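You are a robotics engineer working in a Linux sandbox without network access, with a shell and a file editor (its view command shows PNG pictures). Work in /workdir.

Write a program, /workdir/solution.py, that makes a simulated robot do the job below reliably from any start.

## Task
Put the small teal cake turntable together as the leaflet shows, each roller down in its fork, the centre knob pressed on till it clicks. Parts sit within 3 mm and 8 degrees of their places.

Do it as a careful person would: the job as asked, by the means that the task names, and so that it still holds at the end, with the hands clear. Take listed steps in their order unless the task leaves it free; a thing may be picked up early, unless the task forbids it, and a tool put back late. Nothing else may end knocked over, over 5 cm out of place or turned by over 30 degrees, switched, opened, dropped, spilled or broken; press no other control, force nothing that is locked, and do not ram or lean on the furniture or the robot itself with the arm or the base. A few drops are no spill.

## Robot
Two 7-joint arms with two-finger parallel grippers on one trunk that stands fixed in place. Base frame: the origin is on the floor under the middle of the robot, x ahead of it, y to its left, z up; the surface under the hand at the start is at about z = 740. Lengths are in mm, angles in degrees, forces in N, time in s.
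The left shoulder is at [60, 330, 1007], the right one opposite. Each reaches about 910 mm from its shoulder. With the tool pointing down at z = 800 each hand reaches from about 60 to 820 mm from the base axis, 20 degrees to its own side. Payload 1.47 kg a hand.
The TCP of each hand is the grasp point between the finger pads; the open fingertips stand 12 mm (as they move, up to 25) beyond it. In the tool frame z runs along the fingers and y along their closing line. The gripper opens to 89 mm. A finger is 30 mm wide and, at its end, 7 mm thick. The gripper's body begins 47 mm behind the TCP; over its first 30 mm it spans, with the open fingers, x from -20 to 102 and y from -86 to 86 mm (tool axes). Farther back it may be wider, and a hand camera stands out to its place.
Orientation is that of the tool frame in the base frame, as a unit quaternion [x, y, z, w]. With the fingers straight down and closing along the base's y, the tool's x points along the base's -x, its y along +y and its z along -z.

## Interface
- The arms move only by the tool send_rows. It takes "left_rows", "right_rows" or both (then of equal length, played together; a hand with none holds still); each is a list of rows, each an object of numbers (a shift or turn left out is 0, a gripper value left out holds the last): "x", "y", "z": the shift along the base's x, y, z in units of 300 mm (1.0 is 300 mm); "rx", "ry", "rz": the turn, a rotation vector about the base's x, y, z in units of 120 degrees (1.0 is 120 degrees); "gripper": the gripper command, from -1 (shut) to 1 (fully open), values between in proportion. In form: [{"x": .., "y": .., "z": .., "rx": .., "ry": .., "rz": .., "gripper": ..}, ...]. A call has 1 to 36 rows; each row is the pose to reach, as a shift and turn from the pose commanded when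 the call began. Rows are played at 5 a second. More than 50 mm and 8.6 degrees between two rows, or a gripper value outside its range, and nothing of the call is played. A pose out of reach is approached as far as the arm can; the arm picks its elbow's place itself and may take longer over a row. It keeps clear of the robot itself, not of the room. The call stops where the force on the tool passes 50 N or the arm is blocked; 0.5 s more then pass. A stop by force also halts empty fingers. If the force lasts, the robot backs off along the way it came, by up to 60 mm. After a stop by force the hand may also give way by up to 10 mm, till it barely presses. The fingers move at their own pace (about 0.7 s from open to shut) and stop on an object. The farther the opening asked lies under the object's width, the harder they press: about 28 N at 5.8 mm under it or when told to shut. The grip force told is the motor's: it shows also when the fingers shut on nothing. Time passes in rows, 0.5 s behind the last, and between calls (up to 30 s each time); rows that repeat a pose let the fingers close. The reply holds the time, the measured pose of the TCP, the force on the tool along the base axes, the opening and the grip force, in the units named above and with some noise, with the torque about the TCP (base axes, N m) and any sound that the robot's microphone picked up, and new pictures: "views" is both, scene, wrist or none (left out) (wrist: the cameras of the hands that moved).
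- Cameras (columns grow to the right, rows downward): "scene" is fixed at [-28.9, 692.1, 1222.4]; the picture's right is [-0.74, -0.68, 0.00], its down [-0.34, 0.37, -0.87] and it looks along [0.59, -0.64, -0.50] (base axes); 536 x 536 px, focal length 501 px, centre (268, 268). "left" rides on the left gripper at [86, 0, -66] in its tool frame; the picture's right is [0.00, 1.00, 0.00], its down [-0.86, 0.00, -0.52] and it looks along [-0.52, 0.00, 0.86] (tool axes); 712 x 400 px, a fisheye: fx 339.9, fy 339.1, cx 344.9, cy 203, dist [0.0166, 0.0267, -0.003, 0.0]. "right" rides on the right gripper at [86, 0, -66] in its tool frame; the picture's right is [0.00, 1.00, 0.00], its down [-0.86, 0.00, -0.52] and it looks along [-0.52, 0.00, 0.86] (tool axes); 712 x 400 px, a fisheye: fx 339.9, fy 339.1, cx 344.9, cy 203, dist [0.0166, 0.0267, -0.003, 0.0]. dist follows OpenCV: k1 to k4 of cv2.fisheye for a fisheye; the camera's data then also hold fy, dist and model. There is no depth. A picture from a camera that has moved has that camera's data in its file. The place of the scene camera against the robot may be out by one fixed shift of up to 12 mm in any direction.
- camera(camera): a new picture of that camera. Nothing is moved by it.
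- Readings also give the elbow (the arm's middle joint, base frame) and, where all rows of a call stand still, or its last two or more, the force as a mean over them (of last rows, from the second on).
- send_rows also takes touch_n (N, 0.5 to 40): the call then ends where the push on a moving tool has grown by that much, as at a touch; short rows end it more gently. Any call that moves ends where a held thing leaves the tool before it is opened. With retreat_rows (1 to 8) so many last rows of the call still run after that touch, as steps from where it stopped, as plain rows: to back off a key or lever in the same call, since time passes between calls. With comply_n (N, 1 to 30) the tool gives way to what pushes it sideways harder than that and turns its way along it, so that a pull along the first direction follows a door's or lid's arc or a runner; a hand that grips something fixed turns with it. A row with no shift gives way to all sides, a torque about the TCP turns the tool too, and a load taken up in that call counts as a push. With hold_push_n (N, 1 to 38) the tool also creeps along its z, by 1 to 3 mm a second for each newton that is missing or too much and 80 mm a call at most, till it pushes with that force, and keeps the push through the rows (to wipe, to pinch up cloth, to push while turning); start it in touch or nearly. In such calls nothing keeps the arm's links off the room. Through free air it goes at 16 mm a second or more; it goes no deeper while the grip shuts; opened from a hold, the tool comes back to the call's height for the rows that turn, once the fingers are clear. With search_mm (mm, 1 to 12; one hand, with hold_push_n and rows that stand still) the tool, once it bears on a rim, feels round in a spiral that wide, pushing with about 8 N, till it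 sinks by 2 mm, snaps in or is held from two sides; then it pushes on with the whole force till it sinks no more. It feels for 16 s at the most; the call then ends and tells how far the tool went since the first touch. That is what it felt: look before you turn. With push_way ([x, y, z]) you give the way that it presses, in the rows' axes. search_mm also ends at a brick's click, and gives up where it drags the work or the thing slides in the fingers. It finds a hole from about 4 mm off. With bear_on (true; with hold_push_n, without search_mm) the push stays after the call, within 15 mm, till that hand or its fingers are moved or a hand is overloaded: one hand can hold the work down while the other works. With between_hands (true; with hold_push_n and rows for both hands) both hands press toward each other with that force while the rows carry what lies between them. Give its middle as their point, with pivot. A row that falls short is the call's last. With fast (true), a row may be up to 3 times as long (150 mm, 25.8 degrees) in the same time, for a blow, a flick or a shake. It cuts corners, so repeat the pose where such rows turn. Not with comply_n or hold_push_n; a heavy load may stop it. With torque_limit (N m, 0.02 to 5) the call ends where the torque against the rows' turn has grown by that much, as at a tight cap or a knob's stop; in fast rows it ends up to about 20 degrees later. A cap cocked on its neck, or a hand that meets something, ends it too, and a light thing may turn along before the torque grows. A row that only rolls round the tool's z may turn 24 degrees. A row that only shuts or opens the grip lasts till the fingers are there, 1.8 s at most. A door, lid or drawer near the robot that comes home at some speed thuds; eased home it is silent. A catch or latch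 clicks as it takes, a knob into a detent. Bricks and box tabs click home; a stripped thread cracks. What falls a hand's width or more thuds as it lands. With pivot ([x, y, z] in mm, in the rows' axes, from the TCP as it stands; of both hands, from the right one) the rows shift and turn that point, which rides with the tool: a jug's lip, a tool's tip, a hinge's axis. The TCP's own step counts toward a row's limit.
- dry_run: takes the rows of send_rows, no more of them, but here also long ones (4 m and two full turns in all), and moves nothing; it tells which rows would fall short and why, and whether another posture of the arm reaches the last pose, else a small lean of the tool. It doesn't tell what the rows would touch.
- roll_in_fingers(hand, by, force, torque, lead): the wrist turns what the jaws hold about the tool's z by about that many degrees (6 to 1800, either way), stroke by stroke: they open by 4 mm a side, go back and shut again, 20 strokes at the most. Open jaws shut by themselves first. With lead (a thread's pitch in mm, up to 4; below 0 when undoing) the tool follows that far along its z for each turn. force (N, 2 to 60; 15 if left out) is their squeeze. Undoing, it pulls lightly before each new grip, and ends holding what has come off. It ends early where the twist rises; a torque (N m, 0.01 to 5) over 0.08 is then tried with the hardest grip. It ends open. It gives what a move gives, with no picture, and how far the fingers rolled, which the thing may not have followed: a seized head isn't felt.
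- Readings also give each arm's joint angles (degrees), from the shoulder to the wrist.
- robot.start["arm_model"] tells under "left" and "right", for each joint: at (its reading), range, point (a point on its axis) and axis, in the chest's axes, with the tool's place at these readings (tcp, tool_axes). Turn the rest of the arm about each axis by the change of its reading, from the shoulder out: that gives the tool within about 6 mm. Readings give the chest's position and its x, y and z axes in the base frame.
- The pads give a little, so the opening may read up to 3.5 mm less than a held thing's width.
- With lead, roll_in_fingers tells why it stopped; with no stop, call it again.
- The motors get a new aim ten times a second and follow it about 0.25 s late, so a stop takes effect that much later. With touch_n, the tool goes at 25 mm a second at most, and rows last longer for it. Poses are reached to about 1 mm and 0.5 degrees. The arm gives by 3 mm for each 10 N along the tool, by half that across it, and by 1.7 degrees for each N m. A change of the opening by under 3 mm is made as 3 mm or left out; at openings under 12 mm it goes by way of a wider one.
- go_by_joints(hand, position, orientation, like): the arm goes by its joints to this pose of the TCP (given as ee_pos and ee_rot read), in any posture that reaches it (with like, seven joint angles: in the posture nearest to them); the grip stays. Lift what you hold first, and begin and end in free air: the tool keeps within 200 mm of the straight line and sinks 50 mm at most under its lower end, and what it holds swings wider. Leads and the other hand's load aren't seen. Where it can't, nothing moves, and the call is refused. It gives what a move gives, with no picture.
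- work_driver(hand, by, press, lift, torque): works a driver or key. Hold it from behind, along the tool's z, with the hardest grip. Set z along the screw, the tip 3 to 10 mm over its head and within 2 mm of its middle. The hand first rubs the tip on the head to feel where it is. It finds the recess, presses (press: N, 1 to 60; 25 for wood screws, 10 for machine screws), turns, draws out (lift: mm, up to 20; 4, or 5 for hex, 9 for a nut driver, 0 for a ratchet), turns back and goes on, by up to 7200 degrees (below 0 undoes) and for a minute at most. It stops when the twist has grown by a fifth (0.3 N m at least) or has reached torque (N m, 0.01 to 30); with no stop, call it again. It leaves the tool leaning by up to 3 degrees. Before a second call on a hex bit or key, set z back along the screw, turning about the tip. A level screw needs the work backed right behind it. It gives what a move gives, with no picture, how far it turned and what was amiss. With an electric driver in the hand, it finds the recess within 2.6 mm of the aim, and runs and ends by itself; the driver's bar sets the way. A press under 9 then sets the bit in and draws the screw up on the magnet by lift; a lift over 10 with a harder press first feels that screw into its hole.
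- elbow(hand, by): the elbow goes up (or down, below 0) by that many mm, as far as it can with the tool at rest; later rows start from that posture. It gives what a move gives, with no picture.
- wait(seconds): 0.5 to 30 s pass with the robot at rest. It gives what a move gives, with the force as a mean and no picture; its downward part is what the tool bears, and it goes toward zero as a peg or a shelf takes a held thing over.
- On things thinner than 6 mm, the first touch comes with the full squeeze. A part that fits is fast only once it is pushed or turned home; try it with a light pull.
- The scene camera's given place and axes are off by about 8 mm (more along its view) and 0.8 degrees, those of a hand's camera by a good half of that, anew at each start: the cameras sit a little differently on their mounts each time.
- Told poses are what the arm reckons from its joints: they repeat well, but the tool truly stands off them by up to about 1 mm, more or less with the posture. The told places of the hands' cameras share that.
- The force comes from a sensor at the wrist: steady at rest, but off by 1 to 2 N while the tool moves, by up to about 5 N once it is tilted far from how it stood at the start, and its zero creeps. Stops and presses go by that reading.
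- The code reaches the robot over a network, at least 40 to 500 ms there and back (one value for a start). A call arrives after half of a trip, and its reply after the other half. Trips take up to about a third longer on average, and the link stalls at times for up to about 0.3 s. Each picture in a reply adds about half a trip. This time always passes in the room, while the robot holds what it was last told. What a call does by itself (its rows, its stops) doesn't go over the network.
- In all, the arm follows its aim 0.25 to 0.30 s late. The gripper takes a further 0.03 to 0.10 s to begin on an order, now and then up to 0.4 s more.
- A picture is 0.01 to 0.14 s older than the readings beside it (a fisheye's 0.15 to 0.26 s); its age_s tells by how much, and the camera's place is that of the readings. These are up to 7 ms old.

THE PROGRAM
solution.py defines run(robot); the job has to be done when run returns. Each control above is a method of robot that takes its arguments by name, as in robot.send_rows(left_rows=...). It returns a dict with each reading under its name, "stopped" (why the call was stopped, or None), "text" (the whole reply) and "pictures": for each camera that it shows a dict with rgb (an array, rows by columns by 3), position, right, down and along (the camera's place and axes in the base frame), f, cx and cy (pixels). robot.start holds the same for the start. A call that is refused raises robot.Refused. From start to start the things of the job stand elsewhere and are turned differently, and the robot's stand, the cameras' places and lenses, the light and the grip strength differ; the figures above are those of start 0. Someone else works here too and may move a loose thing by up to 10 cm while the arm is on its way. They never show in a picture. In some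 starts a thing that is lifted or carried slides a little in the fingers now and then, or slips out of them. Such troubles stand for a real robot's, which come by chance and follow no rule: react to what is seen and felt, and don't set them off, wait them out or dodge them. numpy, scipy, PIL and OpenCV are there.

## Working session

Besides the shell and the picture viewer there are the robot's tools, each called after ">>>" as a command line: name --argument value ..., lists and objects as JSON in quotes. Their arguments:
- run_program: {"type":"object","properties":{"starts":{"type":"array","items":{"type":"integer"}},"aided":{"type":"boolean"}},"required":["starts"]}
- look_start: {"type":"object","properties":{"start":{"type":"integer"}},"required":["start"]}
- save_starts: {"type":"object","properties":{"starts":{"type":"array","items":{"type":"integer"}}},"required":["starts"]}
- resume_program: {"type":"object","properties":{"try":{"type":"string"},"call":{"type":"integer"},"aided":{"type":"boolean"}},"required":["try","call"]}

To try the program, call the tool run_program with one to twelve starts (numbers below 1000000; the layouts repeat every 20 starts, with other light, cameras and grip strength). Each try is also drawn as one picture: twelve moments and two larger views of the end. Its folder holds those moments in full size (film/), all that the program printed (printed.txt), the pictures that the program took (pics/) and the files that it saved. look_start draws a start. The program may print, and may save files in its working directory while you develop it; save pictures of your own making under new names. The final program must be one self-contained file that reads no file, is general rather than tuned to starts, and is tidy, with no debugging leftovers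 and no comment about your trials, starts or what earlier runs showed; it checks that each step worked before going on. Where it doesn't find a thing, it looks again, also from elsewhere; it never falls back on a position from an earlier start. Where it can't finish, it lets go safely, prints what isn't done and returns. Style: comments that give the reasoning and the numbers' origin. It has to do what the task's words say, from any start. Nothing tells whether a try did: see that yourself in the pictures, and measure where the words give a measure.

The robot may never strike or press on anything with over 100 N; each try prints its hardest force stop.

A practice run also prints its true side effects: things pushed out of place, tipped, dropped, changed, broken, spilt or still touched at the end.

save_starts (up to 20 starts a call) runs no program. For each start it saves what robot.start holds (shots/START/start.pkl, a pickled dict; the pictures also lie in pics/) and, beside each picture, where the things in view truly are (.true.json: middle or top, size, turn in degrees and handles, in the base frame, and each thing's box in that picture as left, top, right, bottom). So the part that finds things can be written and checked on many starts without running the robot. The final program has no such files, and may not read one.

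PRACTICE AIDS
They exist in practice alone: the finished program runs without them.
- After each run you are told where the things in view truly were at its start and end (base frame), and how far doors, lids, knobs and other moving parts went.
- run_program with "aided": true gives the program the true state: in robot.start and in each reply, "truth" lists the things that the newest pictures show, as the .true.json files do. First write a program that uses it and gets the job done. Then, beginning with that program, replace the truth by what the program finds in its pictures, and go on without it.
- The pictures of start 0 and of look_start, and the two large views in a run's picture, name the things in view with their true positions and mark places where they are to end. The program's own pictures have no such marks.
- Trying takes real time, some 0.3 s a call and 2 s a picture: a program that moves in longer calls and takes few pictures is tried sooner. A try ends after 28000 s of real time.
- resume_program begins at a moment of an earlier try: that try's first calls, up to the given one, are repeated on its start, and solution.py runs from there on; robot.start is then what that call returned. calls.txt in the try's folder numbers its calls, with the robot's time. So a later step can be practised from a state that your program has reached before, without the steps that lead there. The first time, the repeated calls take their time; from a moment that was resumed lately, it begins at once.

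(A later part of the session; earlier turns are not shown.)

>>> run_program --starts '[4,5,6,7,8,9,10,11]' --aided true

```text
start 4: the program ran to its end; ended at 218 s after 179 calls; force stops 0; side effects: none; picture: runs/017_start4/film.png
truly, at the start (base frame, mm): turntable foot middle [491.0, 112.0, 771.0], turned -86.0 degrees; bronze bush middle [608.0, 5.0, 749.0], turned 25.0 degrees; roller cage middle [481.0, -134.0, 749.0], turned -26.0 degrees; turntable roller middle [664.0, 395.0, 759.0], turned -95.0 degrees; turntable roller middle [660.0, 342.0, 759.0], turned -95.0 degrees; turntable roller middle [656.0, 288.0, 759.0], turned -95.0 degrees; turntable roller middle [720.0, 364.0, 759.0], turned -95.0 degrees; turntable roller middle [716.0, 310.0, 759.0], turned -95.0 degrees; small platter middle [512.0, 344.0, 749.0], turned -92.0 degrees; centre knob middle [374.0, 13.0, 747.0], turned -161.0 degrees; cocoa tin middle [382.0, 580.0, 804.0], turned -90.0 degrees; turntable leaflet middle [719.0, 25.0, 883.0], turned -90.0 degrees; choc spread jar middle [622.0, 630.0, 796.0], turned -90.0 degrees; roller holder middle [689.0, 340.0, 746.0], turned -95.0 degrees; silicone seal middle [545.0, -329.0, 784.0], turned -90.0 degrees; birthday candle middle [446.0, 728.0, 788.0], turned -90.0 degrees
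truly, at the end (base frame, mm): turntable foot middle [491.0, 112.0, 771.0], turned -86.0 degrees; bronze bush middle [608.0, 4.0, 749.0], turned 24.0 degrees; roller cage middle [479.0, -134.0, 749.0], turned -26.0 degrees; turntable roller middle [665.0, 395.0, 759.0], turned -95.0 degrees; turntable roller middle [660.0, 341.0, 759.0], turned -95.0 degrees; turntable roller middle [656.0, 287.0, 759.0], turned -95.0 degrees; turntable roller middle [720.0, 363.0, 759.0], turned -95.0 degrees; turntable roller middle [716.0, 310.0, 759.0], turned -95.0 degrees; small platter middle [513.0, 345.0, 749.0], turned -92.0 degrees; centre knob middle [374.0, 12.0, 747.0], turned -162.0 degrees; nozzle ring middle [435.0, -410.0, 751.0], turned -90.0 degrees; turntable leaflet middle [719.0, 25.0, 883.0], turned -90.0 degrees; finger grip middle [415.0, -530.0, 753.0], turned -90.0 degrees; star nozzle middle [545.0, -399.0, 774.0], turned -90.0 degrees; silicone seal middle [545.0, -329.0, 784.0], turned -90.0 degrees; nozzle holder middle [545.0, -365.0, 762.0], turned -90.0 degrees
bronze bush gripped 22.1 [608.0, 5.0, 750.0]
roller cage gripped 36.0 [481.0, -135.0, 749.0]
turntable roller gripped 22.1 [665.0, 395.0, 759.0]
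   0 slid [-0.5  0.5  1. ] tilt 90 yaw 0.0 22.1
   1 slid [-0.6  0.9  0.3] tilt 90 yaw 0.0 22.1
   2 slid [-0.4  0.1  0.2] tilt 90 yaw 0.0 22.1
   3 slid [-0.5  0.1  0.5] tilt 90 yaw 0.0 22.1
   4 slid [-0.6 -0.1 -0.1] tilt 90 yaw 0.0 22.1
   5 slid [-0.4  0.5  0.3] tilt 90 yaw 0.0 22.1
   6 slid [-0.1 -0.5 -0.4] tilt 90 yaw 0.0 22.1
   7 slid [-0.9  0.   0.2] tilt 90 yaw 0.0 22.1
small platter gripped 34.0 [512.0, 345.0, 749.0]
centre knob gripped 21.6 [374.0, 13.0, 748.0]

start 5: the program ran to its end; ended at 234 s after 183 calls; force stops 0; side effects: none; picture: runs/017_start5/film.png
truly, at the start (base frame, mm): turntable foot middle [443.0, 152.0, 771.0], turned -90.0 degrees; bronze bush middle [293.0, -45.0, 749.0], turned -16.0 degrees; roller cage middle [421.0, -102.0, 749.0], turned 56.0 degrees; turntable roller middle [548.0, 473.0, 759.0], turned -85.0 degrees; turntable roller middle [553.0, 419.0, 759.0], turned -85.0 degrees; turntable roller middle [557.0, 365.0, 759.0], turned -85.0 degrees; turntable roller middle [608.0, 451.0, 759.0], turned -85.0 degrees; turntable roller middle [613.0, 397.0, 759.0], turned -85.0 degrees; small platter middle [393.0, 382.0, 749.0], turned -172.0 degrees; centre knob middle [311.0, 140.0, 747.0], turned -154.0 degrees; turntable leaflet middle [619.0, 75.0, 883.0], turned -90.0 degrees; roller holder middle [582.0, 422.0, 746.0], turned -85.0 degrees; cocoa tin middle [282.0, 630.0, 804.0], turned -90.0 degrees; choc spread jar middle [522.0, 680.0, 796.0], turned -90.0 degrees; silicone seal middle [445.0, -279.0, 784.0], turned -90.0 degrees; nozzle holder middle [445.0, -315.0, 762.0], turned -90.0 degrees
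truly, at the end (base frame, mm): turntable foot middle [443.0, 152.0, 771.0], turned -90.0 degrees; bronze bush middle [293.0, -44.0, 749.0], turned -15.0 degrees; roller cage middle [459.0, -148.0, 749.0], turned 55.0 degrees; turntable roller middle [548.0, 473.0, 759.0], turned -85.0 degrees; turntable roller middle [553.0, 419.0, 759.0], turned -85.0 degrees; turntable roller middle [557.0, 365.0, 759.0], turned -85.0 degrees; turntable roller middle [608.0, 450.0, 759.0], turned -85.0 degrees; turntable roller middle [613.0, 397.0, 759.0], turned -85.0 degrees; small platter middle [394.0, 381.0, 749.0], turned -172.0 degrees; centre knob middle [311.0, 139.0, 747.0], turned -154.0 degrees; turntable leaflet middle [619.0, 75.0, 883.0], turned -90.0 degrees; star nozzle middle [444.0, -369.0, 774.0], turned -89.0 degrees; finger grip middle [315.0, -480.0, 753.0], turned -90.0 degrees; nozzle ring middle [335.0, -360.0, 751.0], turned -90.0 degrees; silicone seal middle [443.0, -302.0, 784.0], turned -87.0 degrees; syringe stand middle [440.0, -480.0, 772.0], turned -90.0 degrees
bronze bush gripped 21.2 [293.0, -45.0, 750.0]
roller cage gripped 36.0 [459.0, -147.0, 749.0]
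   0 slid [-0.5 -1.4  1.1] tilt 0 yaw 0.0 36.0
turntable roller gripped 22.0 [548.0, 472.0, 759.0]
   0 slid [0.1 0.7 0. ] tilt 90 yaw 0.0 22.0
   1 slid [-0.1  0.5 -0.1] tilt 90 yaw 0.0 22.0
   2 slid [0.3 0.6 0.5] tilt 90 yaw 0.0 22.0
   3 slid [0.1 0.7 0.6] tilt 90 yaw 0.0 22.0
   4 slid [0.9 0.  0.1] tilt 90 yaw 0.0 22.0
   5 slid [-0.1  0.5  0.3] tilt 90 yaw 0.0 22.0
   6 slid [ 0.4 -0.2  0.7] tilt 90 yaw 0.0 22.0
   7 slid [0.1 0.8 0.5] tilt 90 yaw 0.0 22.0
small platter gripped 34.0 [394.0, 382.0, 749.0]
centre knob gripped 22.0 [311.0, 139.0, 748.0]

start 6: the program ran to its end; ended at 227 s after 183 calls; force stops 0; side effects: none; picture: runs/017_start6/film.png
truly, at the start (base frame, mm): turntable foot middle [469.0, 117.0, 771.0], turned -84.0 degrees; bronze bush middle [489.0, 2.0, 749.0], turned 95.0 degrees; roller cage middle [440.0, -104.0, 749.0], turned -97.0 degrees; turntable roller middle [610.0, 454.0, 759.0], turned -105.0 degrees; turntable roller middle [596.0, 402.0, 759.0], turned -105.0 degrees; turntable roller middle [582.0, 350.0, 759.0], turned -105.0 degrees; turntable roller middle [659.0, 413.0, 759.0], turned -105.0 degrees; turntable roller middle [645.0, 361.0, 759.0], turned -105.0 degrees; small platter middle [418.0, 364.0, 749.0], turned -89.0 degrees; centre knob middle [340.0, 145.0, 747.0], turned -155.0 degrees; turntable leaflet middle [658.0, 23.0, 883.0], turned -87.0 degrees; cocoa tin middle [332.0, 630.0, 804.0], turned -90.0 degrees; roller holder middle [624.0, 395.0, 746.0], turned -105.0 degrees; choc spread jar middle [572.0, 680.0, 796.0], turned -90.0 degrees; silicone seal middle [495.0, -279.0, 784.0], turned -90.0 degrees; birthday candle middle [396.0, 778.0, 788.0], turned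 -90.0 degrees
truly, at the end (base frame, mm): turntable foot middle [469.0, 117.0, 771.0], turned -84.0 degrees; bronze bush middle [489.0, 1.0, 749.0], turned 95.0 degrees; roller cage middle [439.0, -105.0, 749.0], turned -98.0 degrees; turntable roller middle [609.0, 454.0, 759.0], turned -105.0 degrees; turntable roller middle [596.0, 401.0, 759.0], turned -105.0 degrees; turntable roller middle [582.0, 349.0, 759.0], turned -105.0 degrees; turntable roller middle [659.0, 413.0, 759.0], turned -105.0 degrees; turntable roller middle [645.0, 360.0, 759.0], turned -105.0 degrees; small platter middle [419.0, 364.0, 749.0], turned -89.0 degrees; centre knob middle [340.0, 144.0, 747.0], turned -155.0 degrees; finger grip middle [365.0, -480.0, 753.0], turned -90.0 degrees; nozzle ring middle [385.0, -360.0, 751.0], turned -90.0 degrees; turntable leaflet middle [658.0, 23.0, 883.0], turned -87.0 degrees; star nozzle middle [495.0, -349.0, 774.0], turned -90.0 degrees; syringe stand middle [490.0, -480.0, 772.0], turned -90.0 degrees; silicone seal middle [495.0, -279.0, 784.0], turned -90.0 degrees
bronze bush gripped 22.0 [489.0, 2.0, 750.0]
roller cage gripped 35.5 [440.0, -105.0, 749.0]
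   1 slid [-0.7  0.9  0.4] tilt 0 yaw 0.0 35.5
turntable roller gripped 22.0 [610.0, 453.0, 759.0]
   0 slid [-0.9  0.7 -0.2] tilt 90 yaw 0.0 22.0
   1 slid [0.1 0.3 0.5] tilt 90 yaw 0.0 22.0
   2 slid [-0.3  0.4  0.4] tilt 90 yaw 0.0 22.0
   3 slid [-0.1  0.4 -0.4] tilt 90 yaw 0.0 22.0
   4 slid [0.4 0.3 0.5] tilt 90 yaw 0.0 22.0
   5 slid [-0.7  0.5  0.4] tilt 90 yaw 0.0 22.0
   6 slid [0.2 0.4 0.4] tilt 90 yaw 0.0 22.0
   7 slid [-0.4  0.7  0.2] tilt 90 yaw 0.0 22.0
small platter gripped 34.0 [418.0, 364.0, 749.0]
centre knob gripped 22.0 [340.0, 145.0, 748.0]

start 7: the program ran to its end; ended at 194 s after 143 calls; force stops 0; side effects: none; picture: runs/017_start7/film.png
truly, at the start (base frame, mm): turntable foot middle [456.0, 69.0, 771.0], turned -98.0 degrees; bronze bush middle [377.0, -72.0, 749.0], turned 1.0 degrees; roller cage middle [453.0, -190.0, 749.0], turned 130.0 degrees; turntable roller middle [602.0, 412.0, 759.0], turned -93.0 degrees; turntable roller middle [599.0, 358.0, 759.0], turned -93.0 degrees; turntable roller middle [596.0, 304.0, 759.0], turned -93.0 degrees; turntable roller middle [658.0, 383.0, 759.0], turned -93.0 degrees; turntable roller middle [656.0, 329.0, 759.0], turned -93.0 degrees; small platter middle [450.0, 342.0, 749.0], turned 82.0 degrees; centre knob middle [484.0, -50.0, 747.0], turned -80.0 degrees; turntable leaflet middle [641.0, -10.0, 883.0], turned -89.0 degrees; cocoa tin middle [332.0, 580.0, 804.0], turned -90.0 degrees; silicone seal middle [495.0, -329.0, 784.0], turned -90.0 degrees; nozzle holder middle [495.0, -365.0, 762.0], turned -90.0 degrees; roller holder middle [628.0, 358.0, 746.0], turned -93.0 degrees; choc spread jar middle [572.0, 630.0, 796.0], turned -90.0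 degrees
truly, at the end (base frame, mm): turntable foot middle [456.0, 69.0, 771.0], turned -98.0 degrees; bronze bush middle [377.0, -71.0, 749.0], turned 1.0 degrees; roller cage middle [452.0, -189.0, 749.0], turned 131.0 degrees; turntable roller middle [601.0, 412.0, 759.0], turned -93.0 degrees; turntable roller middle [599.0, 358.0, 759.0], turned -93.0 degrees; turntable roller middle [597.0, 304.0, 759.0], turned -93.0 degrees; turntable roller middle [658.0, 382.0, 759.0], turned -93.0 degrees; turntable roller middle [656.0, 328.0, 759.0], turned -93.0 degrees; small platter middle [453.0, 339.0, 749.0], turned 82.0 degrees; centre knob middle [485.0, -110.0, 748.0], turned 79.0 degrees; turntable leaflet middle [641.0, -10.0, 883.0], turned -89.0 degrees; silicone seal middle [495.0, -329.0, 784.0], turned -90.0 degrees; nozzle ring middle [385.0, -410.0, 751.0], turned -90.0 degrees; finger grip middle [365.0, -530.0, 753.0], turned -90.0 degrees; star nozzle middle [495.0, -399.0, 774.0], turned -90.0 degrees; nozzle holder middle [495.0, -365.0, 762.0], turned -90.0 degrees
bronze bush gripped 22.1 [377.0, -71.0, 750.0]
roller cage gripped 35.2 [453.0, -189.0, 749.0]
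turntable roller gripped 22.1 [602.0, 411.0, 759.0]
   0 slid [-1.   1.1  0.6] tilt 90 yaw 0.0 22.1
   1 slid [-0.4  1.5  0.3] tilt 90 yaw 0.0 22.1
   2 slid [-0.8  0.2  0.6] tilt 90 yaw 0.0 22.1
   3 slid [-0.4  0.4  0.4] tilt 90 yaw 0.0 22.1
   4 slid [-0.9 -0.2  0. ] tilt 90 yaw 0.0 22.1
   5 slid [-0.6  0.3  0.9] tilt 90 yaw 0.0 22.1
   6 slid [-0.4  0.6  0.8] tilt 90 yaw 0.0 22.1
   7 slid [-1.4  1.   0. ] tilt 90 yaw 0.0 22.1
small platter gripped 33.9 [450.0, 342.0, 749.0]
   MISHAP small platter stopped in row 4 (left hand): the held thing left the tool; the comman at [-1.1 -0.3 43.8] ends [  3.4  -2.7 749. ] 0
centre knob gripped 21.6 [484.0, -50.0, 748.0]
   MISHAP centre knob stopped in row 4 (left hand): the held thing left the tool; the comman at [-0.4  0.5 45.2] ends [  1.1 -60.4 748. ] 180

start 8: the program ran to its end; ended at 218 s after 176 calls; force stops 0; side effects: none; picture: runs/017_start8/film.png
truly, at the start (base frame, mm): turntable foot middle [504.0, 123.0, 771.0], turned -4.0 degrees; bronze bush middle [411.0, 3.0, 749.0], turned -55.0 degrees; roller cage middle [534.0, -50.0, 749.0], turned 83.0 degrees; turntable roller middle [621.0, 404.0, 759.0], turned -77.0 degrees; turntable roller middle [633.0, 352.0, 759.0], turned -77.0 degrees; turntable roller middle [645.0, 299.0, 759.0], turned -77.0 degrees; turntable roller middle [683.0, 391.0, 759.0], turned -77.0 degrees; turntable roller middle [696.0, 339.0, 759.0], turned -77.0 degrees; small platter middle [448.0, 353.0, 749.0], turned 64.0 degrees; centre knob middle [391.0, -84.0, 747.0], turned -18.0 degrees; cocoa tin middle [382.0, 580.0, 804.0], turned -90.0 degrees; roller holder middle [661.0, 359.0, 746.0], turned -77.0 degrees; choc spread jar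 middle [622.0, 630.0, 796.0], turned -90.0 degrees; turntable leaflet middle [719.0, 25.0, 883.0], turned -90.0 degrees; birthday candle middle [446.0, 728.0, 788.0], turned -90.0 degrees; cake pillar middle [498.0, 742.0, 798.0], turned -90.0 degrees
truly, at the end (base frame, mm): turntable foot middle [504.0, 123.0, 771.0], turned -4.0 degrees; bronze bush middle [411.0, 3.0, 749.0], turned -54.0 degrees; roller cage middle [534.0, -48.0, 749.0], turned 82.0 degrees; turntable roller middle [621.0, 404.0, 759.0], turned -77.0 degrees; turntable roller middle [633.0, 351.0, 759.0], turned -77.0 degrees; turntable roller middle [646.0, 299.0, 759.0], turned -77.0 degrees; turntable roller middle [683.0, 391.0, 759.0], turned -77.0 degrees; turntable roller middle [696.0, 338.0, 759.0], turned -77.0 degrees; small platter middle [449.0, 353.0, 749.0], turned 64.0 degrees; centre knob middle [390.0, -85.0, 747.0], turned -14.0 degrees; nozzle ring middle [435.0, -410.0, 751.0], turned -90.0 degrees; turntable leaflet middle [719.0, 25.0, 883.0], turned -90.0 degrees; silicone seal middle [545.0, -329.0, 784.0], turned -90.0 degrees; finger grip middle [415.0, -530.0, 753.0], turned -90.0 degrees; star nozzle middle [545.0, -399.0, 774.0], turned -90.0 degrees; nozzle holder middle [545.0, -365.0, 762.0], turned -90.0 degrees
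bronze bush gripped 22.0 [411.0, 3.0, 750.0]
roller cage gripped 35.5 [534.0, -49.0, 749.0]
turntable roller gripped 22.0 [621.0, 404.0, 759.0]
   0 slid [-0.1  0.2  0. ] tilt 90 yaw 0.0 22.0
   1 slid [-0.6  1.2 -0.2] tilt 90 yaw 0.0 22.0
   2 slid [-0.3 -0.  -0.3] tilt 90 yaw 0.0 22.0
   3 slid [ 0.4  0.  -0.4] tilt 90 yaw 0.0 22.0
   4 slid [-0.5 -0.3 -0.2] tilt 90 yaw 0.0 22.0
   5 slid [-0.1  0.2 -0.2] tilt 90 yaw 0.0 22.0
   6 slid [-0.3 -0.1  0. ] tilt 90 yaw 0.0 22.0
   7 slid [-0.1  0.   0.1] tilt 90 yaw 0.0 22.0
small platter gripped 34.0 [449.0, 353.0, 749.0]
centre knob gripped 21.5 [391.0, -83.0, 748.0]
   MISHAP centre knob stopped in row 6 (left hand): the held thing left the tool; the comman at [-0.1 26.7 44.6] ends [ -0.8 -28.6 747. ] 0

start 9: the program ran to its end; ended at 276 s after 177 calls; force stops 0; side effects: none; picture: runs/017_start9/film.png
truly, at the start (base frame, mm): turntable foot middle [389.0, 43.0, 771.0], turned -180.0 degrees; bronze bush middle [273.0, 1.0, 749.0], turned -29.0 degrees; roller cage middle [377.0, -143.0, 749.0], turned 122.0 degrees; turntable roller middle [551.0, 410.0, 759.0], turned -88.0 degrees; turntable roller middle [553.0, 356.0, 759.0], turned -88.0 degrees; turntable roller middle [555.0, 302.0, 759.0], turned -88.0 degrees; turntable roller middle [610.0, 384.0, 759.0], turned -88.0 degrees; turntable roller middle [612.0, 330.0, 759.0], turned -88.0 degrees; small platter middle [391.0, 289.0, 749.0], turned -95.0 degrees; centre knob middle [503.0, -13.0, 747.0], turned -151.0 degrees; turntable leaflet middle [612.0, 9.0, 883.0], turned -91.0 degrees; roller holder middle [582.0, 357.0, 746.0], turned -88.0 degrees; choc spread jar middle [522.0, 630.0, 796.0], turned -90.0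 degrees; silicone seal middle [445.0, -329.0, 784.0], turned -90.0 degrees; cocoa tin middle [282.0, 580.0, 804.0], turned -90.0 degrees; nozzle holder middle [445.0, -365.0, 762.0], turned -90.0 degrees
truly, at the end (base frame, mm): turntable foot middle [389.0, 43.0, 771.0], turned -180.0 degrees; bronze bush middle [278.0, -97.0, 749.0], turned -25.0 degrees; roller cage middle [377.0, -142.0, 749.0], turned 121.0 degrees; turntable roller middle [552.0, 411.0, 759.0], turned -88.0 degrees; turntable roller middle [553.0, 356.0, 759.0], turned -88.0 degrees; turntable roller middle [555.0, 302.0, 759.0], turned -88.0 degrees; turntable roller middle [610.0, 384.0, 759.0], turned -88.0 degrees; turntable roller middle [612.0, 330.0, 759.0], turned -88.0 degrees; small platter middle [390.0, 290.0, 749.0], turned -95.0 degrees; centre knob middle [502.0, -14.0, 747.0], turned -151.0 degrees; turntable leaflet middle [612.0, 9.0, 883.0], turned -91.0 degrees; star nozzle middle [445.0, -399.0, 774.0], turned -90.0 degrees; nozzle ring middle [335.0, -410.0, 751.0], turned -90.0 degrees; silicone seal middle [445.0, -329.0, 784.0], turned -90.0 degrees; finger grip middle [315.0, -530.0, 753.0], turned -90.0 degrees; nozzle holder middle [445.0, -365.0, 762.0], turned -90.0 degrees
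bronze bush gripped 16.1 [278.0, -97.0, 749.0]
   0 slid [ -0.4  -0.5 -45.4] tilt 0 yaw 0.0 16.1
   1 slid [  0.5 -70.  -44.3] tilt 0 yaw 0.0 16.1
   2 slid [ -0.5  70.9 -45.4] tilt 0 yaw 0.0 16.1
   3 slid [  0.6 -70.8 -45.3] tilt 0 yaw 0.0 16.1
   4 slid [ -0.5  70.6 -44.7] tilt 0 yaw 0.0 16.1
   5 slid [  0.2 -70.2 -44.9] tilt 0 yaw 0.0 16.1
   6 slid [  0.2  70.  -44.6] tilt 0 yaw 0.0 16.1
   7 slid [ -0.2 -70.6 -45.6] tilt 0 yaw 0.0 16.1
roller cage gripped 36.0 [377.0, -142.0, 749.0]
turntable roller gripped 21.6 [551.0, 411.0, 759.0]
   0 slid [ 1.3 -0.4 -0.1] tilt 90 yaw 0.0 21.6
   1 slid [ 0.5 -0.   0. ] tilt 90 yaw 0.0 21.6
   2 slid [ 0.6 -0.5  0. ] tilt 90 yaw 0.0 21.6
   3 slid [ 0.7 -0.5 -0.4] tilt 90 yaw 0.0 21.6
   4 slid [-0.1 -1.4 -0.6] tilt 90 yaw 0.0 21.6
   5 slid [ 0.4 -0.4  0.3] tilt 90 yaw 0.0 21.6
   6 slid [ 0.8 -1.3 -0.3] tilt 90 yaw 0.0 21.6
   7 slid [ 0.2 -0.5 -0.3] tilt 90 yaw 0.0 21.6
small platter gripped 34.0 [390.0, 289.0, 750.0]
centre knob gripped 22.1 [502.0, -14.0, 748.0]

start 10: the program ran to its end; ended at 203 s after 151 calls; force stops 0; side effects: none; picture: runs/017_start10/film.png
truly, at the start (base frame, mm): turntable foot middle [459.0, 53.0, 771.0], turned -4.0 degrees; bronze bush middle [588.0, 38.0, 749.0], turned -40.0 degrees; roller cage middle [482.0, -143.0, 749.0], turned 117.0 degrees; turntable roller middle [658.0, 448.0, 759.0], turned -98.0 degrees; turntable roller middle [651.0, 395.0, 759.0], turned -98.0 degrees; turntable roller middle [644.0, 341.0, 759.0], turned -98.0 degrees; turntable roller middle [712.0, 414.0, 759.0], turned -98.0 degrees; turntable roller middle [705.0, 360.0, 759.0], turned -98.0 degrees; small platter middle [476.0, 381.0, 749.0], turned 68.0 degrees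; centre knob middle [475.0, 208.0, 747.0], turned 111.0 degrees; turntable leaflet middle [719.0, 75.0, 883.0], turned -90.0 degrees; cocoa tin middle [382.0, 630.0, 804.0], turned -90.0 degrees; silicone seal middle [545.0, -279.0, 784.0], turned -90.0 degrees; roller holder middle [680.0, 392.0, 746.0], turned -98.0 degrees; nozzle holder middle [545.0, -315.0, 762.0], turned -90.0 degrees; star nozzle middle [545.0, -349.0, 774.0], turned -90.0 degrees
truly, at the end (base frame, mm): turntable foot middle [459.0, 53.0, 771.0], turned -4.0 degrees; bronze bush middle [594.0, 94.0, 749.0], turned -45.0 degrees; roller cage middle [481.0, -141.0, 749.0], turned 116.0 degrees; turntable roller middle [658.0, 448.0, 759.0], turned -98.0 degrees; turntable roller middle [651.0, 395.0, 759.0], turned -98.0 degrees; turntable roller middle [644.0, 341.0, 759.0], turned -98.0 degrees; turntable roller middle [712.0, 414.0, 759.0], turned -98.0 degrees; turntable roller middle [705.0, 360.0, 759.0], turned -98.0 degrees; small platter middle [477.0, 381.0, 749.0], turned 68.0 degrees; centre knob middle [566.0, 217.0, 747.0], turned 104.0 degrees; roller holder middle [680.0, 392.0, 746.0], turned -98.0 degrees; turntable leaflet middle [719.0, 75.0, 883.0], turned -90.0 degrees; finger grip middle [415.0, -480.0, 753.0], turned -90.0 degrees; nozzle ring middle [435.0, -360.0, 751.0], turned -90.0 degrees; star nozzle middle [545.0, -349.0, 774.0], turned -90.0 degrees; syringe stand middle [540.0, -480.0, 772.0], turned -90.0 degrees
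bronze bush gripped 21.6 [588.0, 39.0, 750.0]
   MISHAP bronze bush stopped in row 8 (left hand): the held thing left the tool; the comman at [-0.4 70.2 45.4] ends [  6.6 -14.6 749. ] 0
roller cage gripped 36.1 [482.0, -141.0, 749.0]
   MISHAP roller cage stopped in row 4 (left hand): the held thing left the tool; the comman at [ 0.   0.3 44.9] ends [ -1.6   1.6 749. ] 0
turntable roller gripped 21.6 [658.0, 448.0, 759.0]
   0 slid [ 0.4 -0.  -0.1] tilt 90 yaw 0.0 21.6
   1 slid [ 0.  -0.  -0.2] tilt 90 yaw 0.0 21.6
   2 slid [0.8 0.4 0.1] tilt 90 yaw 0.0 21.6
   3 slid [0.3 0.1 0.5] tilt 90 yaw 0.0 21.6
   4 slid [ 0.7 -0.2  0.6] tilt 90 yaw 0.0 21.6
   5 slid [ 0.4 -0.1 -0.4] tilt 90 yaw 0.0 21.6
   6 slid [0.8 0.  0. ] tilt 90 yaw 0.0 21.6
   7 slid [-0.1 -0.   0.6] tilt 90 yaw 0.0 21.6
small platter gripped 33.9 [477.0, 381.0, 749.0]
centre knob gripped 21.6 [475.0, 209.0, 748.0]
   MISHAP centre knob stopped in row 7 (left hand): the held thing left the tool; the comman at [-0.2 45.3 44.9] ends [ 90.7 -36.8 747. ] 0

start 11: the program ran to its end; ended at 204 s after 182 calls; force stops 0; side effects: none; picture: runs/017_start11/film.png
truly, at the start (base frame, mm): turntable foot middle [516.0, 80.0, 771.0], turned -80.0 degrees; bronze bush middle [382.0, 177.0, 749.0], turned -77.0 degrees; roller cage middle [516.0, -160.0, 749.0], turned 172.0 degrees; turntable roller middle [647.0, 419.0, 759.0], turned -89.0 degrees; turntable roller middle [647.0, 365.0, 759.0], turned -89.0 degrees; turntable roller middle [648.0, 311.0, 759.0], turned -89.0 degrees; turntable roller middle [705.0, 393.0, 759.0], turned -89.0 degrees; turntable roller middle [706.0, 339.0, 759.0], turned -89.0 degrees; small platter middle [488.0, 322.0, 749.0], turned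 -100.0 degrees; centre knob middle [608.0, -42.0, 747.0], turned 78.0 degrees; turntable leaflet middle [719.0, 25.0, 883.0], turned -90.0 degrees; cocoa tin middle [382.0, 580.0, 804.0], turned -90.0 degrees; roller holder middle [676.0, 367.0, 746.0], turned -89.0 degrees; silicone seal middle [545.0, -329.0, 784.0], turned -90.0 degrees; nozzle holder middle [545.0, -365.0, 762.0], turned -90.0 degrees; choc spread jar middle [622.0, 630.0, 796.0], turned -90.0 degrees
truly, at the end (base frame, mm): turntable foot middle [516.0, 80.0, 771.0], turned -80.0 degrees; bronze bush middle [382.0, 176.0, 749.0], turned -77.0 degrees; roller cage middle [516.0, -160.0, 749.0], turned 172.0 degrees; turntable roller middle [647.0, 419.0, 759.0], turned -89.0 degrees; turntable roller middle [647.0, 365.0, 759.0], turned -89.0 degrees; turntable roller middle [648.0, 311.0, 759.0], turned -89.0 degrees; turntable roller middle [705.0, 393.0, 759.0], turned -89.0 degrees; turntable roller middle [706.0, 339.0, 759.0], turned -89.0 degrees; small platter middle [488.0, 322.0, 749.0], turned -100.0 degrees; centre knob middle [607.0, -42.0, 747.0], turned 78.0 degrees; turntable leaflet middle [719.0, 25.0, 883.0], turned -90.0 degrees; silicone seal middle [545.0, -329.0, 784.0], turned -90.0 degrees; nozzle ring middle [435.0, -410.0, 751.0], turned -90.0 degrees; nozzle holder middle [545.0, -365.0, 762.0], turned -90.0 degrees; finger grip middle [415.0, -530.0, 753.0], turned -90.0 degrees; star nozzle middle [545.0, -399.0, 774.0], turned -90.0 degrees
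bronze bush gripped 21.3 [382.0, 176.0, 750.0]
roller cage gripped 35.6 [516.0, -160.0, 749.0]
turntable roller gripped 22.1 [647.0, 419.0, 759.0]
   0 slid [-0.  -0.2  0.3] tilt 90 yaw 0.0 22.1
   1 slid [-0.8  0.3  0.8] tilt 90 yaw 0.0 22.1
   2 slid [-0.  -1.5  0.8] tilt 90 yaw 0.0 22.1
   3 slid [-0.6 -0.9  0.7] tilt 90 yaw 0.0 22.1
   4 slid [-0.9 -0.7  0.9] tilt 90 yaw 0.0 22.1
   5 slid [-0.9  0.5 -0.4] tilt 90 yaw 0.0 22.1
   6 slid [-0.3 -0.1  0.8] tilt 90 yaw 0.0 22.1
   7 slid [-0.5 -0.7  1.1] tilt 90 yaw 0.0 22.1
small platter gripped 34.1 [488.0, 322.0, 749.0]
centre knob gripped 21.6 [608.0, -42.0, 748.0]
```

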